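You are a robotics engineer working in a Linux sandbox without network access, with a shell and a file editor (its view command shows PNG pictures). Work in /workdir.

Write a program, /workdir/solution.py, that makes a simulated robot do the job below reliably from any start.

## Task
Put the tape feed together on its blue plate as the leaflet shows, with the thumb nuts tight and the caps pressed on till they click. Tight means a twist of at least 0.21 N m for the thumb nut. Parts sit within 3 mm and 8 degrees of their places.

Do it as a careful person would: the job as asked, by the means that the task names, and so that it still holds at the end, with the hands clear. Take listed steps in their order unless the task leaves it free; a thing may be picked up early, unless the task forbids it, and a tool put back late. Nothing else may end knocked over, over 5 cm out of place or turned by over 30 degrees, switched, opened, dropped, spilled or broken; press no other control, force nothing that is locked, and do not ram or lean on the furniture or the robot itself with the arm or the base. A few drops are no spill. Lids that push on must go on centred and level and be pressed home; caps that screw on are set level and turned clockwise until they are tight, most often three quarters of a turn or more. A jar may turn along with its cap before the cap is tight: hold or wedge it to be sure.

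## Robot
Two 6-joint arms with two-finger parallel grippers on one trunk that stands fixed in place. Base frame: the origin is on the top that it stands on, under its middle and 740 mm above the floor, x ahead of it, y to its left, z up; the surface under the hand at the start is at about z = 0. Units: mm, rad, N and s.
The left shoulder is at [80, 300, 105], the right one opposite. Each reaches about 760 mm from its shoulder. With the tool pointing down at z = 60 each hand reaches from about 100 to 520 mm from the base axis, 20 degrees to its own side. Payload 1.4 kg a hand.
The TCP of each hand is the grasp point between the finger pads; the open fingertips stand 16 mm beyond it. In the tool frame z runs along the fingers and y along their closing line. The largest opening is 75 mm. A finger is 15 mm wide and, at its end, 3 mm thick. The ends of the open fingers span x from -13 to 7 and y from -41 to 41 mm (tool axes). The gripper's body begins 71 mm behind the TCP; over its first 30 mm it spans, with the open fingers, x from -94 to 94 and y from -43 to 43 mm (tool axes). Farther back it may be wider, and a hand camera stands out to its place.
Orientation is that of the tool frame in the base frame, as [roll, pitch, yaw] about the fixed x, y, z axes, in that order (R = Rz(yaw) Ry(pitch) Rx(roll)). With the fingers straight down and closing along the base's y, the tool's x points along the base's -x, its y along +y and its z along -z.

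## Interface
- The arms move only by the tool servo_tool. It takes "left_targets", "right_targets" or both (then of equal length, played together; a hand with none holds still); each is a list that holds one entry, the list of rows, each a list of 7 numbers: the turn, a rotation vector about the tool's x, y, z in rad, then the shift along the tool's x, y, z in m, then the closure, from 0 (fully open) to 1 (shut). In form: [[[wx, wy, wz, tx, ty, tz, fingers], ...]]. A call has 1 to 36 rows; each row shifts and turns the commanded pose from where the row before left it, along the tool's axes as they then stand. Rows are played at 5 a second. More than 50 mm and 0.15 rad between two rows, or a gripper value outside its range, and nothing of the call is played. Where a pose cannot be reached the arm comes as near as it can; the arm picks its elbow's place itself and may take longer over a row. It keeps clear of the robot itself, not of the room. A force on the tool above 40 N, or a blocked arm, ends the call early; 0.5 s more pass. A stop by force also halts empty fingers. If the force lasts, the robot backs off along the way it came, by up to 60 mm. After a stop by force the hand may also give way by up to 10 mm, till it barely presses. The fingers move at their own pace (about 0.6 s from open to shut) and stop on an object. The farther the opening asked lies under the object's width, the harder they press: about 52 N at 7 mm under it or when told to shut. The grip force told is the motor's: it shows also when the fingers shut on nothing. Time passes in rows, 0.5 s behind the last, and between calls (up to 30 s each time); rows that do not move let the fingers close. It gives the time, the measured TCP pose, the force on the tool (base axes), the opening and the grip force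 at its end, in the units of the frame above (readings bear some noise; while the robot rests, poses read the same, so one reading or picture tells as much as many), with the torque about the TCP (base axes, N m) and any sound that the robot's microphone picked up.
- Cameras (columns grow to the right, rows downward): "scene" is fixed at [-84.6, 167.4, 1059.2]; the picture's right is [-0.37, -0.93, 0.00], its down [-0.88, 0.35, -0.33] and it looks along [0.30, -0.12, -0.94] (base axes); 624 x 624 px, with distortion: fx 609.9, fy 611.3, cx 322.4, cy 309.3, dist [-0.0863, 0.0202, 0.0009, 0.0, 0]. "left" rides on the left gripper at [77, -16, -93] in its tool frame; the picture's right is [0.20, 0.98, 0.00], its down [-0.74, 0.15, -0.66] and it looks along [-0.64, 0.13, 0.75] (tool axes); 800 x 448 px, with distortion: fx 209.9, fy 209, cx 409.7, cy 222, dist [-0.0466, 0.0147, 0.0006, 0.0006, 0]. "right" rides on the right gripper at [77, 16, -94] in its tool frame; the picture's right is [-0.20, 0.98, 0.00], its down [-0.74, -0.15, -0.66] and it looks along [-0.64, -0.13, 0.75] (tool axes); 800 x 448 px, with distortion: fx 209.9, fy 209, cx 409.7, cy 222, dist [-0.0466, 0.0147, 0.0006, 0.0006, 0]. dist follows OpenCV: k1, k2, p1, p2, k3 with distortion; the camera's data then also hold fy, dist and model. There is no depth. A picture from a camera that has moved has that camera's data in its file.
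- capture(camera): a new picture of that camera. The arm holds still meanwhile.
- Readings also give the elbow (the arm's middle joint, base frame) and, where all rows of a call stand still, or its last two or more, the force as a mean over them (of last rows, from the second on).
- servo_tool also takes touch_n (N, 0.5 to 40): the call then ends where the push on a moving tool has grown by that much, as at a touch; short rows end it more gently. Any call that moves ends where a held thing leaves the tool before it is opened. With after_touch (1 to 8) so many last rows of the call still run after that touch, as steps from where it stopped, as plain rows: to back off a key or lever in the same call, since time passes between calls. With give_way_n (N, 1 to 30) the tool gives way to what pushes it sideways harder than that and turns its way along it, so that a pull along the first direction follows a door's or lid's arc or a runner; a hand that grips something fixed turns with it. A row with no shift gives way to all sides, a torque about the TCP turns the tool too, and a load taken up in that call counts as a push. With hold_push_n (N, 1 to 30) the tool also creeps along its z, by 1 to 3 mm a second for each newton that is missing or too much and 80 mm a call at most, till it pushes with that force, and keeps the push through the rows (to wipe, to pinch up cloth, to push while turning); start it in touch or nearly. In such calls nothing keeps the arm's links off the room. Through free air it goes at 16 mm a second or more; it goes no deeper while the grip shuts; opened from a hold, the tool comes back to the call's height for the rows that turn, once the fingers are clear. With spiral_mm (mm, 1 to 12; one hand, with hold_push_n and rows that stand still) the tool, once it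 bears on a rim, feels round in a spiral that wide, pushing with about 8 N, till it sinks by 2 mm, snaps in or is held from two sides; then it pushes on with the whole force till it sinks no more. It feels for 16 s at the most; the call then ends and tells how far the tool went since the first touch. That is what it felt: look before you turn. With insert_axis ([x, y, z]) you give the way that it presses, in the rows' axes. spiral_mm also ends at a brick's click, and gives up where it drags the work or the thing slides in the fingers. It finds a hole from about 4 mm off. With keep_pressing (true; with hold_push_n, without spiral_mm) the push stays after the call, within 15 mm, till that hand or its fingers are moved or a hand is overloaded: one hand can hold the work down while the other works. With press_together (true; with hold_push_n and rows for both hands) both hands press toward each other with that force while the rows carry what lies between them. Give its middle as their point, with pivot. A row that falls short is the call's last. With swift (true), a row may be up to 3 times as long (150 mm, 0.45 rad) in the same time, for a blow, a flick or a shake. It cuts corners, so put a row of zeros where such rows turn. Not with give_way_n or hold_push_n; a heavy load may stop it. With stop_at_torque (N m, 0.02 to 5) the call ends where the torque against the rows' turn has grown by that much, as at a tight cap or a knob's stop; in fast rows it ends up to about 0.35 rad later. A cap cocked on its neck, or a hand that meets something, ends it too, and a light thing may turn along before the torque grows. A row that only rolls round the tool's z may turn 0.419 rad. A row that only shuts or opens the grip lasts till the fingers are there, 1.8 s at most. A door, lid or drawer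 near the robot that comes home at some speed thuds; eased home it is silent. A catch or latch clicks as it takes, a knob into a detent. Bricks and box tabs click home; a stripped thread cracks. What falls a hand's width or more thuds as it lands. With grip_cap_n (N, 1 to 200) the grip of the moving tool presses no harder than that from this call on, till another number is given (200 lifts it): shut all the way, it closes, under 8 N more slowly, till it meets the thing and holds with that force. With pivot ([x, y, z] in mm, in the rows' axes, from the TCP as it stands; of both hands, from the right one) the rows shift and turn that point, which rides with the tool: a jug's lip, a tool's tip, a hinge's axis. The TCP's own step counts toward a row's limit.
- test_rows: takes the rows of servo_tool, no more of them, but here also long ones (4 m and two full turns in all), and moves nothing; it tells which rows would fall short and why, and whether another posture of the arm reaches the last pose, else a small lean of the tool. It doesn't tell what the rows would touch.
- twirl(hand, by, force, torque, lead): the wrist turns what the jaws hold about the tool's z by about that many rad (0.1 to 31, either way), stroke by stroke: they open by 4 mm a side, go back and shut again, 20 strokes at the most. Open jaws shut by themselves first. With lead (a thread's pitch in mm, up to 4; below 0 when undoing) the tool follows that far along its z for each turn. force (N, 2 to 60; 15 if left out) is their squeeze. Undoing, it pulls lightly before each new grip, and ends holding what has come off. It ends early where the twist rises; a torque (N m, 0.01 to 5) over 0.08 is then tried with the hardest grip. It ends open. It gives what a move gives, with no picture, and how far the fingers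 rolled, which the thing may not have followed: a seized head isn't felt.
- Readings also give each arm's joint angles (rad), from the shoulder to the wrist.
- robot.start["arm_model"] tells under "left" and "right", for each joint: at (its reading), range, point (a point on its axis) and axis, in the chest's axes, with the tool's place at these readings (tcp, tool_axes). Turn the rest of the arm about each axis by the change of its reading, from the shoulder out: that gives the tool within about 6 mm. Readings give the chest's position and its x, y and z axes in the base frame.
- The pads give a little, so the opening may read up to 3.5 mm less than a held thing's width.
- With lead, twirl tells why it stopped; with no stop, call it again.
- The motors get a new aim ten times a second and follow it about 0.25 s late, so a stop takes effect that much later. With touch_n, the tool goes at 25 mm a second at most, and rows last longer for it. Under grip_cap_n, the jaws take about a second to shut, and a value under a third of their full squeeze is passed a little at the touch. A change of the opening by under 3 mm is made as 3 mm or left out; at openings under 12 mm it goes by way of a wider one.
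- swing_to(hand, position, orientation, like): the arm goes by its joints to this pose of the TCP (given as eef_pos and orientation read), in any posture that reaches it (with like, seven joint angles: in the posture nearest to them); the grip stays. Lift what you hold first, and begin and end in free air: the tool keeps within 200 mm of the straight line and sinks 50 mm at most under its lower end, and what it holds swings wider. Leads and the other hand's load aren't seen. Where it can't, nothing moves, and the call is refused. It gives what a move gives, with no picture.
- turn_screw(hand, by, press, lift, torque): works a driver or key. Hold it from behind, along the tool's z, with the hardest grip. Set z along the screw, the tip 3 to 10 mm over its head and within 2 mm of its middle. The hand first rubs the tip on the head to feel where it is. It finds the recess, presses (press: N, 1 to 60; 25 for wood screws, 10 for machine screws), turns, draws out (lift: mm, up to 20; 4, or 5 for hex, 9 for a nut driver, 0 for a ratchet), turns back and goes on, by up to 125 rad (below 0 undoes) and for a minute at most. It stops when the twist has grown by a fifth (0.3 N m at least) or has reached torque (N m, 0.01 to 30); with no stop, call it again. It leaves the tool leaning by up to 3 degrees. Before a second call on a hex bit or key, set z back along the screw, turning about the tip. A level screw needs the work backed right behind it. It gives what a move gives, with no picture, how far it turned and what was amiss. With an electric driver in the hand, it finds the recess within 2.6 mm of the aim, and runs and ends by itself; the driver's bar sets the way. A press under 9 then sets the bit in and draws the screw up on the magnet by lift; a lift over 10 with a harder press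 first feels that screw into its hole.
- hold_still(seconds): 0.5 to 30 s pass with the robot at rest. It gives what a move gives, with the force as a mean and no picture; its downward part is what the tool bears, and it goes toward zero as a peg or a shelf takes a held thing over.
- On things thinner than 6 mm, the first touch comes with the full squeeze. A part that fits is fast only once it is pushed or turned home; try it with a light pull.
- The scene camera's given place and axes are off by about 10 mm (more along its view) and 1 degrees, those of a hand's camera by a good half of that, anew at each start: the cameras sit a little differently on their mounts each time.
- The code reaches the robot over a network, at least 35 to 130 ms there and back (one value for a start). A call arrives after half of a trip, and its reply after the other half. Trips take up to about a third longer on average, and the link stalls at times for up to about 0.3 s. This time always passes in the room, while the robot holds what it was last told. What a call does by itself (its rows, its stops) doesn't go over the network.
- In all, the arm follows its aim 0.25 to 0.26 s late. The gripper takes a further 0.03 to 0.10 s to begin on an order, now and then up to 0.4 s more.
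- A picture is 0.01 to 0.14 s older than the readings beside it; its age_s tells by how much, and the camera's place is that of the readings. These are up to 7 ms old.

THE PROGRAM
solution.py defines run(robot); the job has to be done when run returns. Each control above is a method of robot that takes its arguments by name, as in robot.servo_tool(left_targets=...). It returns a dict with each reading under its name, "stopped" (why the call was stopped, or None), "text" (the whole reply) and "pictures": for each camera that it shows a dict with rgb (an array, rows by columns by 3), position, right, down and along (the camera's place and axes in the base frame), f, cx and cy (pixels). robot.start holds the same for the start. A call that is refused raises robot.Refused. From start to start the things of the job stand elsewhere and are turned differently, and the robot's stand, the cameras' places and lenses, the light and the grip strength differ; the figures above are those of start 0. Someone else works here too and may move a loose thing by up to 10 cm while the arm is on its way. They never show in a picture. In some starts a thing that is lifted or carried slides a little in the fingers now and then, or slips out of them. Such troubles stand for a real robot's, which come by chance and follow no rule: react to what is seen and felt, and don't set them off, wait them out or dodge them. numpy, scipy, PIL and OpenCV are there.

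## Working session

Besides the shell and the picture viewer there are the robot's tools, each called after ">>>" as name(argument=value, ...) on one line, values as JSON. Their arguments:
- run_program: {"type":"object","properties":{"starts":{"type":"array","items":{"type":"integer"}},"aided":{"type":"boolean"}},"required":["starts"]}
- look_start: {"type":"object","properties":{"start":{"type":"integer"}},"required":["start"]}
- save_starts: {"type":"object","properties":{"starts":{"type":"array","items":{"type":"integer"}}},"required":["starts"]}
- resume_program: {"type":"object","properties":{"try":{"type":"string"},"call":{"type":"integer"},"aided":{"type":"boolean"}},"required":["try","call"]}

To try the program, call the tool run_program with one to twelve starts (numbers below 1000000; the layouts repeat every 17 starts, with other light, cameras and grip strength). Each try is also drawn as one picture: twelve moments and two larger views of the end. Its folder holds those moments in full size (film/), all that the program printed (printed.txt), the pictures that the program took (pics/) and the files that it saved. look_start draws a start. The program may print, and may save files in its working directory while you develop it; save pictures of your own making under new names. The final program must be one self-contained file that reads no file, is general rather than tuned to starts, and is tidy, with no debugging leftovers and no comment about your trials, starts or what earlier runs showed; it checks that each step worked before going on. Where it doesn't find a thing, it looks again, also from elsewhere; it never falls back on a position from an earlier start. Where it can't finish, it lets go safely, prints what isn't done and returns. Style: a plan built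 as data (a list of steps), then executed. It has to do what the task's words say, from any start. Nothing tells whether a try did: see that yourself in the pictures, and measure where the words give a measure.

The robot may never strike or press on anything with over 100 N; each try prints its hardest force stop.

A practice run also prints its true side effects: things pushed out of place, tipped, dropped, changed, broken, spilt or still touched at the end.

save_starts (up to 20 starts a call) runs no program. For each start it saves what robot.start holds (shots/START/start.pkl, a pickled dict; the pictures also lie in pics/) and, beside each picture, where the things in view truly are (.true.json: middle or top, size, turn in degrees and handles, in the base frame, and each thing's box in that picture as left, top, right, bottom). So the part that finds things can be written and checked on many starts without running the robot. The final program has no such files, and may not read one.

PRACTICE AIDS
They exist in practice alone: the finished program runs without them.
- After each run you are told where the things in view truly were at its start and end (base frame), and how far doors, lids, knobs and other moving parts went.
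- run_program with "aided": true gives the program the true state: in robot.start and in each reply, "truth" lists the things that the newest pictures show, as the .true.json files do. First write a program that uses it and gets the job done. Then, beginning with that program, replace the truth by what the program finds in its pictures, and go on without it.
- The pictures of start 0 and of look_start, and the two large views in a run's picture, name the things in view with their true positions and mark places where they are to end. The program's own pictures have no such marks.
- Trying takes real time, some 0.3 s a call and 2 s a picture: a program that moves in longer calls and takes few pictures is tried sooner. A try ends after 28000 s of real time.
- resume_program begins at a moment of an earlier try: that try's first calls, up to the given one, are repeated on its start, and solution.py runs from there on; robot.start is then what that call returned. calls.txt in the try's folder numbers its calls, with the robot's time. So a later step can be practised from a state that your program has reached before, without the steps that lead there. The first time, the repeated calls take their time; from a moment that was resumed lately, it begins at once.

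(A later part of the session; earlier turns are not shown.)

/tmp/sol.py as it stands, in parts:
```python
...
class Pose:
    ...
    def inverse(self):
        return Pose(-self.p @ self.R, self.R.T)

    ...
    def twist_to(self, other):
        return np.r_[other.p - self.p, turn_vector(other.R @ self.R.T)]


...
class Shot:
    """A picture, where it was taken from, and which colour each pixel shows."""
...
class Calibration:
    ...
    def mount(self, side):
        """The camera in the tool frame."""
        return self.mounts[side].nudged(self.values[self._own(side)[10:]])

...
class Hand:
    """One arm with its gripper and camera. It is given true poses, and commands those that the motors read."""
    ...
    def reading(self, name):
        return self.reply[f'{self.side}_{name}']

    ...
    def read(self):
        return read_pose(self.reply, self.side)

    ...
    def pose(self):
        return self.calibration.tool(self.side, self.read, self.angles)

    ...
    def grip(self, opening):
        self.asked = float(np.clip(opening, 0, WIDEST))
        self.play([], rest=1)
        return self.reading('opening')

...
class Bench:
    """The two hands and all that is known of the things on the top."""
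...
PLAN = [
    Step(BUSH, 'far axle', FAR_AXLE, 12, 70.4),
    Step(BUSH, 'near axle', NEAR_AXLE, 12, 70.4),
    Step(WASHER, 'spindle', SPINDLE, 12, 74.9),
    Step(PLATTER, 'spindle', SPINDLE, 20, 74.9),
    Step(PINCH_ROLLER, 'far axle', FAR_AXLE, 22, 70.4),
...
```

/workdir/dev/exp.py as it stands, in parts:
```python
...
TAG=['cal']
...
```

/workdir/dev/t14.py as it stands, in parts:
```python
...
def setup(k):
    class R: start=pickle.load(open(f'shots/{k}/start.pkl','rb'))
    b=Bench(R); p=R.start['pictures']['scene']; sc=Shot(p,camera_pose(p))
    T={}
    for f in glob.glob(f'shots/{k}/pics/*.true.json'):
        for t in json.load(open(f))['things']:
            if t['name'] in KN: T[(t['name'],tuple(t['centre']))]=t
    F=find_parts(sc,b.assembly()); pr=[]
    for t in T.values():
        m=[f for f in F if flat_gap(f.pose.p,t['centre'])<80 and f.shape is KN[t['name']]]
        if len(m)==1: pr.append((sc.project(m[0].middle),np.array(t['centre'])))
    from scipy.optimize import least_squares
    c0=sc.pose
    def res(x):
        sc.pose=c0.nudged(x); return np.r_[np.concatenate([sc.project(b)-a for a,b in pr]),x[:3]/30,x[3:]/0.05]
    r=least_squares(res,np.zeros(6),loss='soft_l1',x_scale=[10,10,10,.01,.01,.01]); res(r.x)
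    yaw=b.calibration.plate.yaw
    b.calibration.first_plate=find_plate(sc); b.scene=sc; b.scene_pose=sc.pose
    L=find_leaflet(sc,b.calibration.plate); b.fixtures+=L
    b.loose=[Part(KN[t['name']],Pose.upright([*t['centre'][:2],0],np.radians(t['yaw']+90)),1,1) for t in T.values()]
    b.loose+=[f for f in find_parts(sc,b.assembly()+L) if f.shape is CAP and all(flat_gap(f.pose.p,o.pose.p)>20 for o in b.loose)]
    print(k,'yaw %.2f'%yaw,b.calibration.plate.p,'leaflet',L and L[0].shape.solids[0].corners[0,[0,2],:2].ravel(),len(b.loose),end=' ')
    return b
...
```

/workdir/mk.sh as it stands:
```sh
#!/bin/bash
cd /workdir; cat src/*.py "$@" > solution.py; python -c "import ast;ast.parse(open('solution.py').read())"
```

```bash
cd /workdir && cat src/e_hand.py src/f_bench.py
```

```text
# ---------------------------------------------------------------- moving a hand

DOWN = np.diag([-1.0, 1.0, -1.0])
SHOULDER = Shape([block(-35, 56, -33, 33, 68, 125), block(-35, 42, -22, 22, 125, 220)])


class Mishap(Exception):
    """Something did not work out as it should."""


def leaning(bearing, lean):
    """The turn that swings the fingertips of a hanging tool toward that bearing."""
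    return turn(heading(bearing - np.pi / 2) * lean)


def clearance(points, obstacles, floor=-1.0):
    return min(body.gap(points, floor) for body in obstacles)


class Hand:
    """One arm with its gripper and camera. It is given true poses, and commands those that the motors read."""

    def __init__(self, robot, side, calibration):
        self.robot, self.side, self.calibration = robot, side, calibration
        self.chain = calibration.chains[side]
        self.base = self.chain.points[0] * (1, 1, 0)
        self.outward = np.sign(self.base[1])
        self.reply = robot.start
        self.command = self.read
        self.asked = WIDEST
        self.load = None
        self.heard = ''

    def reading(self, name):
        return self.reply[f'{self.side}_{name}']

    @property
    def read(self):
        return read_pose(self.reply, self.side)

    @property
    def angles(self):
        return np.array(self.reading('joint angles'))[JOINTS]

    @property
    def pose(self):
        return self.calibration.tool(self.side, self.read, self.angles)

    def hanging(self, bearing, radius, height, roll=0.0, lean=0.0):
        """A pose of the tool, told from the arm's base."""
        return Pose(self.base + radius * heading(bearing) + height * UP,
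                    leaning(bearing, lean) @ turn(UP * (bearing + roll)) @ DOWN)

    def solve(self, pose, near=None, slack=0.03):
        """The joint readings at which the tool truly has this pose, or None."""
        true = self.chain.solve(pose, near)
        if true is None:
            return None
        read = true - self.calibration.errors(self.side, true)
        return read if min(self.chain.slack(true) + 0.02, self.chain.slack(read)) > slack else None

    def as_read(self, pose):
        """How a true pose would be read."""
        angles = self.solve(pose, slack=-1)
        if angles is None:
            raise Mishap('a pose is out of reach')
        return self.chain.forward(angles)[0]

    def shoulder(self, angles):
        return Body(SHOULDER, Pose.upright(self.base, angles[0] * self.chain.axes[0, 2]))

    def hull(self, opening):
        return gripper_points(round(opening), self.outward)

    def points(self):
        """Points on the gripper and on what it holds, in the tool frame."""
        return np.vstack([self.hull(self.reading('opening')), self.load.points if self.load else self.hull(self.asked)])

    def play(self, poses, speed=200.0, rest=0, **options):
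        """Takes the commanded pose through these poses. Tells whether nothing cut the move short."""
        rows, closure = [], 1 - self.asked / WIDEST
        longest = np.array([speed / 5, 0.3 if options.get('swift') else 0.145])
        for goal in poses:
            count = int((np.linalg.norm(self.command.twist_to(goal).reshape(2, 3), axis=1) / longest).max()) + 1
            for left in range(count, 0, -1):
                shift, spin = self.command.twist_to(goal).reshape(2, 3) @ self.command.R / left
                shift, spin = shift.round(1), spin.round(4)
                rows.append([*spin, *(shift / 1000), closure])
                self.command = self.command @ Pose(shift, turn(spin))
        rows = np.array(rows + [[0, 0, 0, 0, 0, 0, closure]] * rest).tolist()
        return all(self.call(**{self.side + '_targets': [rows[first:first + 36]]}, **options)
                   for first in range(0, len(rows), 36))

    def call(self, **arguments):
        self.reply = self.robot.servo_tool(**arguments)
        text = self.reply['text']
        self.heard += ''.join(line for line in text.splitlines() if line.startswith('heard'))
        cut = bool(self.reply['stopped']) or 'now the measured' in text or 'out of reach' in text
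        if cut:
            self.command = self.read
        if self.load and ('left the tool' in text or self.reading('opening') < 10):
            name, self.load = self.load.shape.name, None
            raise Mishap(f'the {name} slipped out of the fingers')
        return not cut

    def step_to(self, pose, **options):
        """Moves the command by as much as the tool lacks to this pose, so that the arm's lag is made up for."""
        return self.play([self.command.nudged(self.as_read(self.pose).twist_to(self.as_read(pose)))], **options)

    def settle(self, pose, within=1.0, tries=4):
        """Steps toward a pose in free air till the tool is that near it."""
        for _ in range(tries):
            miss = self.pose.twist_to(pose)
            if np.linalg.norm(miss[:3]) < within and np.linalg.norm(miss[3:]) < 0.015 * within:
                return
            if not self.step_to(pose, speed=60):
                raise Mishap('the hand was stopped')

    def rise(self, by):
        """Goes straight up by that much, or as far as the joints allow."""
        poses = (self.pose.shifted(UP * up) for up in np.arange(by, 2, -4))
        pose = next((pose for pose in poses if self.solve(pose, slack=0.015) is not None), None)
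        if pose:
            self.step_to(pose, speed=100)

    def grip(self, opening):
        self.asked = float(np.clip(opening, 0, WIDEST))
        self.play([], rest=1)
        return self.reading('opening')

    def lifted(self, pose, height):
        """Joint readings for a pose taken up to that height, leaning outward as far as the wrist needs it."""
        bearing, spot = self.chain.bearing(pose.p), np.r_[pose.p[:2], max(pose.p[2], height)]
        options = (self.solve(Pose(spot, leaning(bearing, lean) @ pose.R), slack=0.06) for lean in np.arange(0, 0.7, 0.08))
        return next((angles for angles in options if angles is not None), None)

    def routes(self, goal):
        """Ways to a pose, from the lowest up, as joint readings."""
        end = self.solve(goal, slack=0.01)
        if end is None:
            raise Mishap('a pose is out of reach')
        for radius, height in itertools.product((None, 280), (0, 80, 115, 145, 180)):
            stops = [self.lifted(pose, height) for pose in (self.pose, goal) if pose.p[2] < height or radius]
            if radius:
                stops[1:1] = [self.lifted(self.hanging(self.chain.bearing(pose.p), radius, 130), height)
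                              for pose in (self.pose, goal)]
            if all(stop is not None for stop in stops):
                stops = [self.angles, *stops, end]
                yield np.vstack([np.linspace(a, b, int(np.abs(b - a).max() / 0.09) + 2)[1:] for a, b in zip(stops, stops[1:])])

    def keeps_clear(self, goal, then):
        """Whether the robot tells that it can go to a pose and on to a second one without meeting itself."""
        route = next(self.routes(goal))[::-3][::-1]
        poses = [self.command, *(self.chain.forward(angles)[0] for angles in route), self.as_read(then)]
        steps = [a.inverse @ b for a, b in zip(poses, poses[1:])]
        rows = np.array([[*turn_vector(step.R), *(step.p / 1000), 1 - self.asked / WIDEST] for step in steps])
        return 'fall short' not in self.robot.test_rows(**{self.side + '_targets': [rows.tolist()]})['text']

    def travel(self, goal, obstacles):
        """Goes to a pose through free air, by the first way that leaves room enough."""
        points, ways = self.points(), []
        needed = min(14, *(clearance(pose(points), obstacles) - 2 for pose in (self.pose, goal)))
        for route in self.routes(goal):
            swept = [self.chain.forward(angles + self.calibration.errors(self.side, angles))[0](points) for angles in route]
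            ways.append((clearance(np.vstack(swept), obstacles), route))
            if ways[-1][0] >= needed:
                break
        room, route = max(ways, key=lambda way: way[0])
        if room < min(needed, 4):
            raise Mishap('there is no free way for the hand')
        if not self.play([self.chain.forward(angles)[0] for angles in route]):
            raise Mishap('the hand was stopped on its way')

    def look(self):
        picture = self.robot.capture(camera=self.side)['pictures'][self.side]
        return Shot(picture, self.pose @ self.calibration.mount(self.side))

    def screens(self):
        """What of the hand's own hides things from its camera."""
        held = [Body(self.load.shape, self.pose @ self.load.pose)] if self.load else []
        return [Body(fingers(self.reading('opening')), self.pose)] + held

    def check_load(self, shot):
        """Finds how the held part sits between the fingers. A soft part's size tells nothing of its distance."""
        kind, tool = self.load.shape, self.pose
        axes = np.kron(np.eye(2), tool.R)
        prior = axes @ stiffness([4, 1, 0.05 if kind.soft else 3], [0.015, 0.04, 0.03]) @ axes.T
        for reach in (6, 20, 45):
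            fit = best_fit(shot, Body(kind, tool @ self.load.pose), prior, self.screens()[:1], reach)
            if fit.support > 0.7:
                self.load.pose = tool.inverse @ fit.pose
                return
        raise Mishap(f'the {kind.name} does not sit in the fingers as it should')


# ---------------------------------------------------------------- what is where

# Views of the plate from which an arm is calibrated: distance short of its middle, height, roll and lean.
PLATE_VIEWS = ((70, 135, 0, 0.25), (50, 125, 0.7, 0.2), (150, 130, 0, 0), (50, 125, -0.7, 0.2), (190, 200, 0, 0.55),
               (0, 115, -1.3, 0.2), (-20, 120, 0, 0.4), (0, 115, 1.3, 0.2))
# Views from which a hand looks for a part: bearing and roll toward its own side, and distance from its base.
SEARCH_VIEWS = ((-1.0, 0, 230), (-0.6, 0, 370), (0, 0, 370), (0.5, 0, 330), (0.2, 0, 220), (-0.5, 0, 220),
                (-0.6, 1.8, 210), (0.7, -1.8, 210))
TRUNK = Body(Shape([Drum(53, 0, 58), Drum(39, 58, 110), Drum(25, 110, 400)]), Pose())
PEDESTAL = Shape([Drum(35, 0, 140), Drum(25, 140, 220)])
LOW_AIR = Body(Shape([block(-300, 900, -900, 900, -20, 40)]), Pose())
SURE = 0.7


class Bench:
    """The two hands and all that is known of the things on the top."""

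    def __init__(self, robot):
        self.robot, self.scene, self.scene_pose = robot, None, None
        self.calibration = Calibration(robot.start, self.spot_plate())
        self.hands = [Hand(robot, side, self.calibration) for side in SIDES]
        self.fixtures = [TRUNK] + [Body(PEDESTAL, Pose(hand.base)) for hand in self.hands]
        self.loose, self.seated, self.out, self.spurned = [], [], list(self.hands), []

    def spot_plate(self):
        """The plate's rough pose, by the first camera that shows it; its posts tell which way round it lies."""
        for picture in (self.robot.start['pictures'][camera] for camera in ('scene', *SIDES)):
            shot = Shot(picture, camera_pose(picture))
            rough = find_plate(shot)
            if rough:
                plates = [Body(PLATE, rough @ Pose.upright((0, 0, 0), yaw)) for yaw in (0, np.pi)]
                return max(plates, key=lambda plate: best_fit(shot, plate, camera_doubt(shot, plate, 15, 0.03)).support).pose
        raise Mishap('the blue plate is not in sight')

    def assembly(self):
        """The plate and the parts that are on it."""
        plate = self.calibration.plate
        return [Body(PLATE, plate)] + [Body(part.shape, plate @ part.pose) for part in self.seated]

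    def obstacles(self, but=None):
        return self.fixtures + self.assembly() + [part for part in self.loose if part is not but]

    def park(self, keep=None):
        """Swings the arms out to their sides."""
        for hand in [hand for hand in self.out if hand is not keep]:
            hand.travel(hand.hanging(1.25 * hand.outward, 270, 175, lean=0.3), self.obstacles() + [LOW_AIR])
            self.out.remove(hand)

    def send(self, hand, goal):
        """Takes a hand to a pose, with the other one out of its way."""
        self.park(keep=hand)
        self.out = [hand]
        hand.travel(goal, self.obstacles() + [LOW_AIR])

    def get_ready(self):
        """Calibrates both arms and the scene camera on the plate, and takes stock of the top."""
        for hand in self.hands:
            self.calibrate(hand)
        self.park()
        first, picture = self.robot.start['pictures']['scene'], self.robot.capture(camera='scene')['pictures']['scene']
        shot, plate = Shot(picture, camera_pose(picture)), self.assembly()[0]
        seen = best_fit(shot, plate, camera_doubt(shot, plate, 12, 0.017), (), 12, self.calibration.first_plate).pose
        self.scene_pose = plate.pose @ seen.inverse @ shot.pose
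        self.scene = Shot(picture, self.scene_pose)
        self.fixtures += find_leaflet(self.scene, plate.pose)
        self.take_in(Shot(first, self.scene_pose))
        self.take_in(self.scene)

    def calibrate(self, hand):
        count = 0
        for short, height, roll, lean in PLATE_VIEWS:
            middle = self.calibration.plate.p
            poses = (hand.hanging(hand.chain.bearing(middle), radius, height, roll, lean)
                     for radius in np.arange(flat_gap(middle, hand.base) - short, 150, -15))
            pose = next((pose for pose in poses if hand.solve(pose, slack=0.08) is not None), None)
            if pose is None:
                continue
            self.send(hand, pose)
            shot = hand.look()
            if count < 4:
                self.fit_fingers(hand, shot, first=count == 0)
            count += self.fit_plate(hand, shot, rough=count < 3) is not None
        if count < 4:
            raise Mishap(f'the {hand.side} hand could not make out the plate')

    def fit_fingers(self, hand, shot, first):
        """Finds how the camera sits on the gripper."""
        shot.pose = self.calibration.mount(hand.side)
        fit = fit_body(shot, Body(fingers(hand.reading('opening')), Pose()), stiffness(5, 0.01), (),
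                       (25, 12, 5) if first else (5,),
                       select=lambda p: (p[:, 0] > -47) & (p[:, 2] > -53) & ((p[:, 0] < 6.9) | (np.abs(p[:, 1]) > 39.5)))
        if fit.colour > 0.7:
            self.calibration.add(hand.side, fit, shot.pose)
        shot.pose = hand.pose @ self.calibration.mount(hand.side)

    def fit_plate(self, hand, shot, rough=False):
        """The plate's pose as this view has it, or None. The view adds to the calibration."""
        plate, *parts = self.assembly()
        screens = hand.screens() + parts + self.loose
        if rough:
            prior, patch = camera_doubt(shot, plate, 25, 0.06), find_plate(shot)
            starts = [plate.pose] + ([Pose(patch.p, plate.pose.R)] if patch else [])
            fits = [best_fit(shot, plate, prior, screens, 40, start) for start in starts]
            fits = [best_fit(shot, plate, prior, screens, 12, fit.pose) for fit in fits]
            fit = max(fits, key=lambda fit: fit.support)
        else:
            fit = best_fit(shot, plate, camera_doubt(shot, plate, 2.5, 0.01), screens)
        if fit.support < 0.6:
            return None
        in_view = shot.pose.inverse @ fit.pose
        self.calibration.add(hand.side, fit, shot.pose, (hand.read, hand.angles))
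        shot.pose = hand.pose @ self.calibration.mount(hand.side)
        return shot.pose @ in_view

    def take_in(self, shot, screens=(), grain=3.0, expected=()):
        """Brings the list of loose parts up to date with a picture, and gives those that it shows."""
        screens = [*screens, *self.assembly(), *self.fixtures[3:]]
        found = find_parts(shot, screens, grain, expected)
        self.loose = [part for part in self.loose if part not in expected and not self.is_gone(shot, part, screens, grain)]
        for part in found:
            earlier = [other for other in self.loose if flat_gap(other.pose.p, part.pose.p) < 20]
            if all(part.score / part.grain > 0.9 * other.score / other.grain for other in earlier):
                self.loose = [other for other in self.loose if other not in earlier] + [part]
        return found

    @staticmethod
    def is_gone(shot, part, screens, grain):
        """Whether the picture shows the bare top where the part should be."""
        if shot.grain(part.middle) > grain or any(screen.cuts(shot.pose.p, part.middle[None], 3)[0] for screen in screens):
            return False
        return shot.from_above('top', part.points[None]).mean() > 0.95

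    def sightings(self, kind, score=SURE):
        return [part for part in self.loose if part.shape is kind and part.score > score]

    def search(self, kind):
        """Looks for a kind of part from above, then with each hand's camera, till one is found."""
        self.park()
        self.scene = Shot(self.robot.capture(camera='scene')['pictures']['scene'], self.scene_pose)
        self.take_in(self.scene)
        for hand, (bearing, roll, radius) in itertools.product(self.hands[::-1], SEARCH_VIEWS):
            if self.sightings(kind):
                return
            pose = hand.hanging(bearing * hand.outward, radius, 140, roll * hand.outward, 0.2)
            if hand.solve(pose) is not None and clearance(pose(hand.points()), self.obstacles()) > 10:
                hand.asked = WIDEST
                self.send(hand, pose)
                self.take_in(hand.look(), hand.screens(), 2.2)

    def free_spots(self, kind):
        """Places on the bare top with room for a part and the fingers round it."""
        ring = np.vstack([circle(0, 0, 0, r, 6)[0] for r in np.linspace(8, kind.bounds[1][0] + 16, 4)])
        spots = [np.array([x, y, 0.0]) for x in range(140, 500, 25) for y in range(-450, 451, 25)]
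        return [spot for spot in spots if self.scene.from_above('top', (spot + ring)[None]).mean() > 0.97
                and clearance(spot + ring + 3 * UP, self.obstacles()) > 8]
```

```bash
cd /workdir && cat src/g_plan.py src/h_steps.py
```

```text
# ---------------------------------------------------------------- choosing a grasp

LEANS = (0.0, 0.12, 0.24, 0.36, 0.48, 0.6, 0.7, -0.2, -0.4, -0.55)
DETOUR = 3.0


@dataclass(eq=False)
class Hold:
    """A hand with a grip on a kind of part, and the tool's pose in that part's frame."""
    hand: Hand
    kind: Kind
    grip: Grip
    tool: Pose

    @property
    def lean(self):
        return np.pi - self.tool.tilt

    @property
    def wide(self):
        """The opening with which the fingers come down round a loose part."""
        return min(self.grip.width + 24, WIDEST)

    @property
    def narrow(self):
        """The opening with which they leave a part."""
        return min(self.grip.width + 12, WIDEST)

    @property
    def hover(self):
        """How far above the grip the fingertips are clear of all loose parts."""
        return 54 - self.grip.tips

    @property
    def shut(self):
        return self.grip.width - (3.5 if self.kind.soft else 9)


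def holds(hands, kind):
    """All the ways to hold a part, with the tool leaning about its closing line."""
    for hand, grip, lean in itertools.product(hands, kind.grips, LEANS):
        R = turn(UP * grip.yaw) @ leaning(0, lean) @ DOWN
        tips = UP * (grip.tips + FINGER_FRONT * abs(np.sin(lean))) - grip.back * heading(grip.yaw)
        yield Hold(hand, kind, grip, Pose(tips - R @ (0.5, 0, FINGER_TIP), R))


@dataclass
class Stance:
    """A part's pose, turned as suits the hand that takes or leaves it there, and how awkward that is."""
    cost: float = np.inf
    pose: Pose = None


def stance_cost(bench, hold, pose, rise, opening, but=None):
    """How awkward it is to bring the hand straight down by the rise, to the part at this pose."""
    hand, tool = hold.hand, pose @ hold.tool
    top = hand.solve(tool.shifted(UP * rise))
    bottom = None if top is None else hand.solve(tool, top)
    if bottom is None:
        return np.inf
    swept = np.vstack([tool(hand.hull(opening)) + UP * up for up in np.linspace(0, rise, 4)])
    room = min(clearance(swept, bench.obstacles(but), floor=pose.p[2] + hold.grip.tips),
               hand.shoulder(bottom).gap(swept, 0) + 7)
    slack = min(hand.chain.slack(top), hand.chain.slack(bottom))
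    grudge = sum(cost for other, failed, cost in bench.spurned
                 if other is hand and np.linalg.norm(tool.twist_to(failed) / np.repeat([20, 0.15], 3)) < 1)
    return 15 * max(0.12 - slack, 0) + 0.03 * max(14 - room, 0) ** 2 + grudge if room > 2.5 else np.inf


def best_stance(bench, hold, spot, rise, opening, but=None):
    ahead, best = hold.hand.chain.bearing(spot.p) - hold.tool.yaw, Stance()
    rolls = np.arange(-7, 8) * 0.27 if hold.kind.round else wrap(spot.yaw + np.array([0, np.pi]) - ahead)
    for roll in sorted(rolls, key=abs):
        cost, pose = 0.5 * abs(roll) + 1.5 * hold.lean + 0.04 * hold.grip.back, Pose.upright(spot.p, ahead + roll)
        if cost > best.cost:
            break
        best = min(best, Stance(cost + stance_cost(bench, hold, pose, rise, opening, but), pose), key=lambda s: s.cost)
    return best


def at_loose_part(bench, hold, part):
    return best_stance(bench, hold, part.pose, hold.hover, hold.wide, but=part)


def at_free_spot(bench, hold, spot):
    return best_stance(bench, hold, spot, hold.hover, hold.wide)


def at_post(bench, hold, step):
    """Where the part is to end. A nut needs room to be turned, too."""
    stance = best_stance(bench, hold, bench.calibration.plate @ step.place, step.entry - step.seat + 16, hold.narrow)
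    if step.kind is NUT and stance.pose:
        low, high = stroke_range(bench, hold, stance.pose)
        stance.cost += max(3.6 - (high - low), 0) ** 2 + 15 * max(hold.lean - 0.24, 0)
    return stance


def stroke_range(bench, hold, pose):
    """How far each way the hand can turn round a nut that sits at this pose."""
    points, obstacles, ends = hold.hand.hull(hold.grip.width + 18), bench.obstacles(), []

    def is_free(angle):
        tool = Pose.upright(pose.p, pose.yaw + angle) @ hold.tool
        return (all(hold.hand.solve(tool.shifted(UP * up), slack=0.06) is not None for up in (0, 10))
                and clearance(tool(points), obstacles, floor=pose.p[2] + hold.grip.tips) > 4)

    for way in (-1, 1):
        ends.append(way * 0.2 * sum(1 for _ in itertools.takewhile(is_free, way * 0.2 * np.arange(1, 20))))
    return ends


@dataclass
class Move:
    """A loose part, how to take it, and where to leave it: on its post, or on the top to be taken anew."""
    cost: float
    part: Part
    hold: Hold
    source: Pose
    target: Pose
    final: bool


def plan_move(bench, step, parts):
    """The easiest way to bring one of these parts nearer to its post, or None."""
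    gives = {hold: at_post(bench, hold, step) for hold in holds(bench.hands, step.kind)}
    takes = [(at_loose_part(bench, hold, part), hold, part) for part in parts for hold in gives]
    moves = [Move(take.cost + gives[hold].cost + 0.3 * (hold.hand not in bench.out) + 2 * (1 - part.score),
                  part, hold, take.pose, gives[hold].pose, True) for take, hold, part in takes]
    take, first, part = min(takes, key=lambda entry: entry[0].cost)
    second = min(gives, key=lambda hold: gives[hold].cost)
    detour = take.cost + gives[second].cost + DETOUR
    if detour + 1 < min(move.cost for move in moves):
        spot = plan_spot(bench, first, second)
        moves.append(Move(detour + spot.cost, part, first, take.pose, spot.pose, False))
    return min((move for move in moves if move.cost < np.inf), key=lambda move: move.cost, default=None)


def allowed_move(bench, step, parts):
    """The easiest move with which the arm keeps clear of the robot itself, or None."""
    for _ in range(20):
        move = plan_move(bench, step, parts)
        if move is None:
            break
        hand, tool = move.hold.hand, move.source @ move.hold.tool
        bench.park(keep=hand)
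        hand.asked = move.hold.wide
        if hand.keeps_clear(tool.shifted(UP * move.hold.hover), tool):
            return move
        bench.spurned.append((hand, tool, np.inf))
    return None


def plan_spot(bench, first, second):
    """A place on the top where a part can be left from one hold and taken with another."""
    spots = sorted(bench.free_spots(first.kind),
                   key=lambda spot: sum(abs(flat_gap(spot, hold.hand.base) - 300) for hold in (first, second)))
    best = Stance()
    for count, spot in enumerate(spots[:40]):
        for yaw in [0] if first.kind.round else np.arange(6) * np.pi / 6:
            leave, take = (at_free_spot(bench, hold, Pose.upright(spot, yaw)) for hold in (first, second))
            if leave.cost + take.cost < best.cost:
                best = Stance(leave.cost + take.cost, leave.pose)
        if count >= 5 and best.cost < 3:
            break
    return best


# ---------------------------------------------------------------- taking and leaving parts

def pick_up(bench, move):
    """Takes a loose part, once a look from close by has shown it where the hand can get at it."""
    hold, hand, kind = move.hold, move.hold.hand, move.hold.kind

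    def facing(part):
        yaw = move.source.yaw + (0 if kind.round else wrap(part.pose.yaw - move.source.yaw, np.pi))
        return Pose.upright(part.pose.p, yaw)

    hand.asked = hold.wide
    bench.send(hand, (move.source @ hold.tool).shifted(UP * hold.hover))
    bench.take_in(hand.look(), hand.screens(), 1.5, [move.part])
    part = next((part for part in bench.sightings(kind, 0) if flat_gap(part.pose.p, move.source.p) < 20), None)
    if part is None or stance_cost(bench, hold, facing(part), hold.hover - 10, hold.wide, part) == np.inf:
        raise Mishap(f'the {kind.name} is not where it was seen before')
    goal = facing(part) @ hold.tool
    hand.settle(goal.shifted(UP * (kind.height + 8 - hold.grip.tips)), 2.0)
    if not hand.step_to(goal.shifted(UP * 4), speed=60) or hand.pose.p[2] > goal.p[2] + 11:
        raise Mishap(f'the fingers met something on their way down to the {kind.name}')
    hand.settle(goal, 1.5, 3)
    seen = match_part(hand.look(), part, hand.screens(), 8)
    bench.loose.remove(part)
    if seen.score < 0.15 or flat_gap(seen.pose.p, part.pose.p) > 8:
        raise Mishap(f'the {kind.name} is not between the fingers')
    if flat_gap((facing(seen) @ hold.tool).p, hand.pose.p) > 2.5:
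        hand.settle(facing(seen) @ hold.tool, 1.5, 3)
    take_hold(hold, facing(seen))
    hand.rise(hold.hover)
    hand.check_load(hand.look())


def take_hold(hold, pose):
    """Shuts the fingers on the part at that pose."""
    hand = hold.hand
    opening = hand.grip(hold.shut)
    if not -3.4 < opening - hold.grip.width < 2.5 or hand.reading('gripper_force') < 3:
        raise Mishap(f'the fingers did not shut on the {hold.kind.name} as they should')
    held = hand.pose.inverse @ pose
    hand.load = Body(hold.kind, Pose(held.p * (1, 0, 1), held.R))


def lower(hand, pose, top):
    """Lowers the held part to a pose, step by step. Gives how far above it the part was stopped.

    The steps are short down to the height top above that pose, where the part may meet something.
    """
    def height():
        return (pose.inverse @ hand.pose @ hand.load.pose).p[2]

    lack = 0
    while lack < 6 and height() > 1:
        before = height()
        stride = min(6 if before > top - 5 else 10, before + 2)
        if not hand.step_to(pose @ Pose(UP * (before - stride)) @ hand.load.pose.inverse, speed=25):
            break
        lack = max(0, lack + stride - (before - height()) - 0.5)
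    return height()


def let_go(hold, rise):
    hold.hand.load = None
    hold.hand.grip(hold.narrow)
    hold.hand.rise(rise)


def set_down(bench, hold, pose):
    """Leaves the held part on the top."""
    hand = hold.hand
    bench.send(hand, pose.shifted(UP * hold.hover) @ hand.load.pose.inverse)
    hand.settle(pose.shifted(UP * 12) @ hand.load.pose.inverse, 2.5)
    if lower(hand, pose, 12) > 5:
        hand.rise(hold.hover)
        raise Mishap(f'something lies where the {hold.kind.name} was to be set down')
    bench.loose.append(Part(hold.kind, hand.pose @ hand.load.pose, 1.0, 3.0))
    let_go(hold, hold.hover)


def recover(bench, hold, pose):
    """After a mishap with a part at that pose: takes the hand up clear, and sets down what it still holds."""
    hand = hold.hand
    bench.spurned.append((hand, pose @ hold.tool, 2.0))
    if not hand.load:
        hand.grip(max(hand.asked, hold.narrow))
    lowest = hand.pose(hand.points())[:, 2].min()
    over_plate = clearance(hand.pose.p[None] * (1, 1, 0), bench.assembly()[:1]) < 10
    hand.rise((88 if over_plate else 54) - lowest)
    if hand.load:
        held = Hold(hand, hold.kind, hold.grip, hand.load.pose.inverse)
        spot = plan_spot(bench, held, held).pose
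        if spot is None:
            raise Mishap(f'there is no room to set the {hold.kind.name} down')
        set_down(bench, held, spot)


# ---------------------------------------------------------------- putting parts on their posts

# Where the part is aimed at each try, in the tool's x and y from where the camera puts the post.
PROBES = ((0, 0), (0, 0), (1.3, 0), (-1.3, 0), (0, 1.2), (0, -1.2), (2.5, 0), (-2.5, 0), (0, 0), (0, 0))
PITCH, TIGHT = 1.25, 0.45


def thread_on(bench, step, hold, pose):
    """Brings the held part over its post and lowers it; where it catches, it is lifted and aimed anew.

    Gives the pose at which the part is home, as last seen.
    """
    hand, top = hold.hand, step.entry - step.seat
    place = bench.calibration.plate.inverse @ pose
    bench.send(hand, pose.shifted(UP * (top + 15)) @ hand.load.pose.inverse)
    for probe in PROBES:
        hand.step_to(pose.shifted(UP * (top + 7)) @ hand.load.pose.inverse, speed=40)
        shot = hand.look()
        hand.check_load(shot)
        pose = (bench.fit_plate(hand, shot) or bench.calibration.plate) @ place
        aim = pose.shifted(hand.pose.R[:, :2] @ probe * (1, 1, 0))
        for count, above in enumerate((4, 2.5, 2, 2, 2, 2, 2, 2)):
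            goal = aim @ Pose(UP * (top + above)) @ hand.load.pose.inverse
            hand.step_to(goal, speed=30)
            if count and flat_gap(hand.pose.p, goal.p) < 0.7:
                break
        short = lower(hand, aim @ Pose(UP * step.loose), top - step.loose)
        if short < 3:
            return pose
        top = short + step.loose
        hand.step_to(aim @ Pose(UP * (top + 3)) @ hand.load.pose.inverse, speed=30)
    raise Mishap(f'the {step.kind.name} does not go on')


def leave_loose(bench, hold, pose):
    """Such a part needs no more than to lie in its place."""


def press_home(bench, hold, pose):
    """Presses the cap down till it clicks: from the grip first, then with the shut fingertips on its top."""
    hand = hold.hand

    def press(tool, force):
        for _ in range(10):
            if 'snap' in hand.heard or hand.reading('force')[2] > force:
                break
            if not hand.step_to(Pose(np.r_[tool.p[:2], hand.pose.p[2] - 3], tool.R), speed=15):
                break
        return 'snap' in hand.heard

    if press(pose @ hand.load.pose.inverse, 20):
        return
    let_go(hold, CAP.height + 6)
    tool = (pose @ hold.tool).shifted(UP * (CAP.height + 5 - hold.grip.tips))
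    hand.settle(tool.shifted(UP * 3), 2.0)
    hand.grip(0)
    hand.settle(tool)
    if not press(tool, 30):
        raise Mishap('the cap did not click')


def screw_down(bench, hold, pose):
    """Turns the nut clockwise, stroke by stroke, till it is tight."""
    hand = hold.hand
    low, high = stroke_range(bench, hold, pose)
    height, hand.load = (pose.inverse @ hand.pose @ hand.load.pose).p[2], None

    def tool(angle, sink=0.0):
        return pose @ Pose.upright(UP * (height - sink), angle) @ hold.tool

    def angle_now():
        return (low + high) / 2 + wrap(hand.pose.yaw - hold.tool.yaw - pose.yaw - (low + high) / 2)

    def sweep(end, sink, stride, **options):
        start = angle_now()
        shares = np.linspace(0, 1, int(abs(end - start) / stride) + 2)[1:]
        return hand.play([hand.as_read(tool(start + share * (end - start), share * sink)) for share in shares], **options)

    turned = 0.0
    while turned < 75:
        start = angle_now()
        free = sweep(low, 2.0, 0.13, stop_at_torque=0.25)
        if not free and 'torque' not in str(hand.reply['stopped']):
            raise Mishap('the hand lost its hold on the thumb nut')
        if not free and angle_now() > low + 0.3 and tighten(hand, pose):
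            return
        turned += max(start - angle_now(), 1.0)
        height = max(0.0, height - PITCH * (start - angle_now()) / (2 * np.pi))
        hand.grip(hold.grip.width + 18)
        if not sweep(high, 0, 0.26, swift=True):
            raise Mishap('the hand was stopped beside the thumb nut')
        hand.settle(tool(high), 2.0, 3)
        take_hold(hold, pose)
        hand.load = None
    raise Mishap('the thumb nut does not get tight')


def tighten(hand, pose):
    """Twists the nut on in small steps. Tells whether the twist rose to well over what counts as tight."""
    for _ in range(10):
        if not hand.play([pose @ Pose.upright((0, 0, 0), -0.03) @ pose.inverse @ hand.command], rest=2):
            return False
        if hand.reading('wrist_torque')[2] > TIGHT:
            return True
    return False


def height_on_post(bench, step, hand, pose):
    """How far above its place a look shows the part on its post, or None."""
    shot, place = hand.look(), bench.calibration.plate.inverse @ pose
    bench.seated.append(Body(step.kind, place))
    plate = bench.fit_plate(hand, shot) or bench.calibration.plate
    bench.seated.pop()
    screens, prior = hand.screens() + bench.assembly(), stiffness([0.5, 0.5, 8], 0.015)
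    for up in np.arange(0, step.entry - step.seat, 6):
        fit = best_fit(shot, Body(step.kind, plate @ place.shifted(UP * up)), prior, screens)
        miss = ((plate @ place).inverse @ fit.pose).p
        if fit.support > 0.65 and fit.colour > 0.2 and fit.share > 0.25 and np.hypot(*miss[:2]) < 3:
            return miss[2]
    return None


def inspect(bench, step, hold, pose):
    """Looks for the part on its post, and from both sides too if it is not seen there. Gives its height, or None."""
    hand, rise = hold.hand, step.entry - step.seat + 16
    for roll in (0, 0.7, -0.7):
        view = (pose @ Pose.upright(UP * rise, roll)) @ hold.tool
        if np.linalg.norm(hand.pose.twist_to(view) / np.repeat([20, 0.3], 3)) > 1:
            if hand.solve(view) is None:
                continue
            bench.send(hand, view)
        height = height_on_post(bench, step, hand, pose)
        if height is not None:
            return height
    return None


def take_on_post(bench, step, hold, pose, height):
    """Takes hold of a part that sits on its post but is not home, and lowers it."""
    hand, part = hold.hand, pose.shifted(UP * height)
    hand.asked = hold.wide
    bench.send(hand, pose.shifted(UP * (step.entry - step.seat + 16)) @ hold.tool)
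    hand.settle(part.shifted(UP * (step.kind.height + 6 - hold.grip.tips)) @ hold.tool, 2.0)
    hand.settle(part @ hold.tool, 1.5)
    take_hold(hold, part)
    if lower(hand, pose @ Pose(UP * step.loose), height) > 3:
        raise Mishap(f'the {step.kind.name} sticks on its post')
```

```bash
cd /workdir && cat src/i_run.py dev/exp.py dev/sv.py dev/lib.py
```

```text
# ---------------------------------------------------------------- the plan

@dataclass(frozen=True)
class Step:
    """A part goes on a post of the plate.

    seat is the height of its foot when it is home, entry that of the post's tip, and loose how far above its seat
    it comes to rest before it is fastened.
    """
    kind: Kind
    where: str
    at: tuple
    seat: float
    entry: float
    fasten: callable = leave_loose
    loose: float = 0.0

    @property
    def place(self):
        return Pose((*self.at, self.seat))

    def __str__(self):
        return f'{self.kind.name} on the {self.where}'


PLAN = [
    Step(BUSH, 'far axle', FAR_AXLE, 12, 70.4),
    Step(BUSH, 'near axle', NEAR_AXLE, 12, 70.4),
    Step(WASHER, 'spindle', SPINDLE, 12, 74.9),
    Step(PLATTER, 'spindle', SPINDLE, 20, 74.9),
    Step(PINCH_ROLLER, 'far axle', FAR_AXLE, 22, 70.4),
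    Step(DRIVE_ROLLER, 'near axle', NEAR_AXLE, 22, 70.4),
    Step(GUIDE_ROLLER, 'far guide post', FAR_GUIDE, 20, 53.5),
    Step(GUIDE_ROLLER, 'near guide post', NEAR_GUIDE, 20, 53.5),
    Step(REEL, 'platter', SPINDLE, 23, 74.9),
    Step(BRIDGE, 'axles', tuple(np.mean([NEAR_AXLE, FAR_AXLE], axis=0)), 44.4, 70.4),
    Step(KEEPER, 'spindle', SPINDLE, 43, 74.9),
    Step(TAPE_GUIDE, 'pins', tuple(np.mean(PINS, axis=0)), 12, 27),
    Step(CAP, 'far guide post', FAR_GUIDE, 45, 53.5, press_home, 2.5),
    Step(CAP, 'near guide post', NEAR_GUIDE, 45, 53.5, press_home, 2.5),
    Step(NUT, 'spindle', SPINDLE, 58.7, 74.9, screw_down, 7.5),
    Step(NUT, 'far axle', FAR_AXLE, 54.6, 70.4, screw_down, 7.5),
    Step(NUT, 'near axle', NEAR_AXLE, 54.6, 70.4, screw_down, 7.5),
]


def next_move(bench, step):
    """The next move for a step; a part that is not in sight or in reach is looked for."""
    for score in (SURE, SURE, 0):
        parts = bench.sightings(step.kind, score)
        move = allowed_move(bench, step, parts) if parts else None
        if move:
            return move
        if score:
            bench.search(step.kind)
    raise Mishap(f'no {step.kind.name} was found within reach')


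def fetch(bench, step):
    """Gets the step's part into a hand that can put it on. Gives the move."""
    for _ in range(10):
        move = next_move(bench, step)
        try:
            pick_up(bench, move)
            if move.final:
                return move
            set_down(bench, move.hold, move.target)
        except Mishap as mishap:
            print(f'{step}: {mishap}')
            recover(bench, move.hold, move.source)
    raise Mishap(f'the {step.kind.name} could not be picked up')


def carry_out(bench, step):
    """Does a step, and again or from where it got to, till a look shows the part fastened in its place."""
    height = None
    for _ in range(5):
        fastened = False
        if height is None:
            move = fetch(bench, step)
            hold, pose = move.hold, move.target
        hold.hand.heard = ''
        try:
            if height is None:
                pose = thread_on(bench, step, hold, pose)
            else:
                take_on_post(bench, step, hold, pose, height)
            step.fasten(bench, hold, pose)
            fastened = True
            let_go(hold, step.entry - step.seat + 14)
        except Mishap as mishap:
            print(f'{step}: {mishap}')
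            recover(bench, hold, pose)
        height = inspect(bench, step, hold, pose)
        if height is not None and abs(height) < 2.2 and (fastened or step.fasten is leave_loose):
            bench.seated.append(Body(step.kind, step.place))
            return
    raise Mishap(f'the {step.kind.name} is not home')


def withdraw(bench):
    """Leaves the hands empty and clear of the work."""
    for hand in bench.out:
        if hand.load:
            height = hand.pose(hand.load.points)[:, 2].min()
            lower(hand, (hand.pose @ hand.load.pose).shifted(-UP * height), height)
            hand.load = None
            hand.grip(hand.reading('opening') + 12)
        hand.rise(88 - hand.pose(hand.points())[:, 2].min())
    bench.park()


def run(robot):
    bench, left = None, list(PLAN)
    try:
        bench = Bench(robot)
        bench.get_ready()
        while left:
            carry_out(bench, left[0])
            left.pop(0)
        print('The tape feed is put together.')
    except (Mishap, robot.Refused) as trouble:
        print(f'Stopped: {trouble}. Not done: ' + '; '.join(map(str, left)) + '.')
    try:
        if bench:
            withdraw(bench)
    except (Mishap, robot.Refused) as trouble:
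        print(f'The hands could not be taken clear: {trouble}.')
import pickle, time
KN={'brake washer':WASHER,'reel platter':PLATTER,'small tape reel':REEL,'keeper disc':KEEPER,'roller bush':BUSH,'roller bridge':BRIDGE,'thumb nut':NUT,'post cap':CAP,'drive roller':DRIVE_ROLLER,'pinch roller':PINCH_ROLLER,'guide roller':GUIDE_ROLLER,'tape guide':TAPE_GUIDE}
np.set_printoptions(linewidth=220, suppress=True, precision=1)
LOG=open('log.txt','w'); SHOTS=[]
def log(*a): print(*a,file=LOG,flush=True)
_look=Hand.look
def look(self):
    r=self.robot.capture(camera=self.side); picture=r['pictures'][self.side]
    s=Shot(picture, self.pose @ self.calibration.mount(self.side))
    SHOTS.append(dict(pic=picture,side=self.side,cam=(s.pose.p,s.pose.R),tool=(self.pose.p,self.pose.R),opening=self.reading('opening'),truth=r.get('truth'),tag=TAG[0],t=self.reply['time_s'],
        plate=(self.calibration.plate.p,self.calibration.plate.R),load=self.load and (self.load.shape.name,self.load.pose.p,self.load.pose.R)))
    return s
Hand.look=look
TAG=['cal']
KEYS=('stops so far','time_s','left_','right_','chest ')
_call=Hand.call
def call(self,**a):
    ok=_call(self,**a)
    extra=[l for l in self.reply['text'].split('\n') if not l.startswith(KEYS) and 'joints allow' not in l]
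    if extra or not ok: log('    >>',self.reply['stopped'],extra)
    return ok
Hand.call=call
def st(h,tag,goal=None):
    m=(goal.twist_to(h.pose)*[1,1,1,57.3,57.3,57.3]) if goal else ''
    log('  ',tag,'t',h.reply['time_s'],'miss',m,'lag',h.read.p-h.command.p,'F',h.reading('force'),'T',h.reading('wrist_torque'),'op',h.reading('opening'),h.reading('gripper_force'))
def run(robot):
    try: experiment(robot)
    finally: pickle.dump(SHOTS,open('shots.pkl','wb'))
def truth_parts(robot,b):
    T=robot.start['truth']
    for t in T:
        if t['name'] in KN:
            k=KN[t['name']]; b.loose.append(Body(k,Pose.upright([*t['centre'][:2],0],np.radians(t['yaw']+90))))
import sys; sys.path.insert(0,'dev')
from lib import *
KB={k.name:k for k in KINDS}
def show(run,pats,half=90,out=400,cols=4,path='v/a.png',idx=None):
    L=pickle.load(open(f'runs/{run}/shots.pkl','rb')); ims=[]
    for i,e in enumerate(L):
        if (idx is None and any(p in e['tag'] for p in pats)) or (idx is not None and i in idx):
            S=Shot(e['pic'],Pose(*e['cam'])); T=Pose(*e['tool']); B=[]
            if e['load']: B.append(Body(KB[e['load'][0]],T@Pose(*e['load'][1:])))
            im=draw(e['pic'],S,B,T([0,0,25]),half,out)
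            cv2.putText(im,'%d %s %.0f'%(i,e['tag'],e['t']),(4,16),0,0.5,(255,255,0)); ims.append(im)
    mont(ims,cols,path)
if __name__=='__main__':
    a=sys.argv[2:]
    half=int(a.pop(0)[1:]) if a[0][0]=='h' and a[0][1:].isdigit() else 80
    show(sys.argv[1],a,half,idx=[int(x) for x in a] if a[0].isdigit() else None)
import glob, os
_src=''.join(open(f).read() for f in sorted(glob.glob('/workdir/src/*.py')))
open('/tmp/sol.py','w').write(_src)
exec(compile(_src,'/tmp/sol.py','exec'))
import pickle, sys, time
from vw import mont
np.set_printoptions(linewidth=220, suppress=True, precision=2)
def draw(pic, shot, bodies, centre, half, out=400, screens=(), col=(0,255,255)):
    u=shot.project(np.array(centre,float)); k=out/2/half
    M=np.array([[-k,0,out/2+u[0]*k],[0,-k,out/2+u[1]*k]])
    im=cv2.warpAffine(pic['rgb'],M,(out,out),flags=cv2.INTER_CUBIC)
    for b in bodies:
        o=Outline(shot,b,screens)
        for q in o.pixels@M[:,:2].T+M[:,2]: cv2.circle(im,(int(round(q[0])),int(round(q[1]))),1 if k>3 else 0,col,-1)
    return im
```

```bash
cd /workdir && cat > dev/trace.py <<'EOF'


# ======== development tracing (not part of the final program)
import pickle, time, traceback, functools
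np.set_printoptions(linewidth=220, suppress=True, precision=1)
LOG=open('log.txt','w'); SHOTS=[]; TAG=['cal']; NOW=[0.0]; BENCH=[None]
def log(*a): print('%6.0f'%NOW[0],*a,file=LOG,flush=True)
def _pk(p): return (p.p,p.R)
def _look(self):
    r=self.robot.capture(camera=self.side); picture=r['pictures'][self.side]
    s=Shot(picture, self.pose @ self.calibration.mount(self.side))
    SHOTS.append(dict(pic=picture,side=self.side,cam=_pk(s.pose),tool=_pk(self.pose),opening=self.reading('opening'),truth=r.get('truth'),tag=TAG[0],t=self.reply['time_s'],
        plate=_pk(self.calibration.plate),load=self.load and (self.load.shape.name,self.load.pose.p,self.load.pose.R),
        seated=[(b.shape.name,*_pk(b.pose)) for b in BENCH[0].seated], loose=[(b.shape.name,*_pk(b.pose),b.score) for b in BENCH[0].loose]))
    log('    shot',len(SHOTS)-1,TAG[0])
    return s
Hand.look=_look
KEYS=('stops so far','time_s','left_','right_','chest ')
_call=Hand.call
VERBOSE=[False]
def _traced_call(self,**a):
    try: return _call(self,**a)
    finally:
        NOW[0]=self.reply['time_s']
        extra=[l for l in self.reply['text'].split('\n') if not l.startswith(KEYS) and 'joints allow' not in l]
        if extra or self.reply['stopped']: log('    >>',self.reply['stopped'],extra)
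        if VERBOSE[0]:
            q=BENCH[0].calibration.plate.inverse@self.pose
            log('      .',len(a[self.side+'_targets'][0]),'p',q.p,'yaw %.2f'%q.yaw,'lag',self.read.p-self.command.p,'F',self.reading('force'),'T',self.reading('wrist_torque'),'op',self.reading('opening'),self.reading('gripper_force'))
Hand.call=_traced_call
def _fmt(x):
    if isinstance(x,Pose): return '%s yaw %.2f'%(x.p,x.yaw)
    if isinstance(x,Move): return 'cost %.1f %s lean %.2f grip(%g,%g) from %s score %.2f to %s final %s'%(x.cost,x.hold.hand.side,x.hold.lean,x.hold.grip.width,x.hold.grip.back,_fmt(x.source),x.part.score,_fmt(x.target),x.final)
    if isinstance(x,Part): return '%s %s sc %.2f gr %.2f'%(x.shape.name,_fmt(x.pose),x.score,x.grain)
    if isinstance(x,float): return '%.2f'%x
    if isinstance(x,(list,tuple)): return '['+', '.join(_fmt(y) for y in x)+']'
    return str(x)
def _trace(name,owner=None,verbose=None,tag=False):
    f=getattr(owner,name) if owner else globals()[name]
    @functools.wraps(f)
    def g(*a,**k):
        old,oldtag=VERBOSE[0],TAG[0]
        if verbose is not None: VERBOSE[0]=verbose
        if tag: TAG[0]=TAG[0].split(':')[0]+':'+name
        try:
            r=f(*a,**k); log('  ',name,'->',_fmt(r)); return r
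        except Exception as e:
            log('  ',name,'!!',repr(e)); raise
        finally: VERBOSE[0],TAG[0]=old,oldtag
    setattr(owner,name,g) if owner else globals().__setitem__(name,g)
    return f,g
for n in ('allowed_move','stroke_range_',): 
    if n in globals(): _trace(n)
_new=dict([_trace('pick_up',tag=True),_trace('set_down',tag=True),_trace('recover',tag=True,verbose=True),_trace('thread_on',tag=True),_trace('lower',verbose=True),
  _trace('press_home',tag=True,verbose=True),_trace('screw_down',tag=True,verbose=True),_trace('tighten'),_trace('height_on_post',tag=True),_trace('take_on_post',tag=True,verbose=True),_trace('search',Bench,tag=True)])
for s in PLAN:
    if s.fasten in _new: object.__setattr__(s,'fasten',_new[s.fasten])
_take_hold=take_hold
def take_hold(hold,pose):
    try: _take_hold(hold,pose)
    finally: log('   take_hold off',(pose@hold.tool).inverse(hold.hand.pose.p),'op',hold.hand.reading('opening'),hold.hand.reading('gripper_force'))
_best_fit=best_fit; QUIET=[0]
def best_fit(shot,body,*a,**k):
    f=_best_fit(shot,body,*a,**k)
    if not QUIET[0]: log('      fit',getattr(body.shape,'name','plate'),'sup %.2f col %.2f sh %.2f'%(f.support,f.colour,f.share),'moved',body.pose.twist_to(f.pose)*[1,1,1,57.3,57.3,57.3])
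    return f
_take_in=Bench.take_in
def _traced_take_in(self,*a,**k):
    QUIET[0]+=1
    try: r=_take_in(self,*a,**k)
    finally: QUIET[0]-=1
    log('   take_in',' | '.join('%s %.0f,%.0f %.2f'%(p.shape.name,*p.pose.p[:2],p.score) for p in r)); return r
Bench.take_in=_traced_take_in
_get_ready=Bench.get_ready
def _traced_get_ready(self):
    BENCH[0]=self; _get_ready(self)
    log('plate',_fmt(self.calibration.plate),'cal',self.calibration.values*np.r_[[57.3]*10,1,1,1,[57.3]*3,[57.3]*10,1,1,1,[57.3]*3,1,1,57.3])
    if len(self.fixtures)>3: log('leaflet',self.fixtures[3].shape.bounds)
    pickle.dump(dict(values=self.calibration.values,first=_pk(self.calibration.first_plate),scene_pose=_pk(self.scene_pose)),open('cal.pkl','wb'))
Bench.get_ready=_traced_get_ready
_carry_out=carry_out
def carry_out(bench,step):
    TAG[0]='%d'%PLAN.index(step); log('STEP',TAG[0],step); _carry_out(bench,step)
_run=run
def run(robot):
    try: _run(robot)
    except Exception:
        log(traceback.format_exc()); raise
    finally:
        log('END'); pickle.dump(SHOTS,open('shots.pkl','wb'))
EOF
./mk.sh dev/trace.py && df -h /workdir | tail -1 && du -sh runs
```

```text
/dev/vda        252G  2.7G   79G   4% /
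1020M	runs
```

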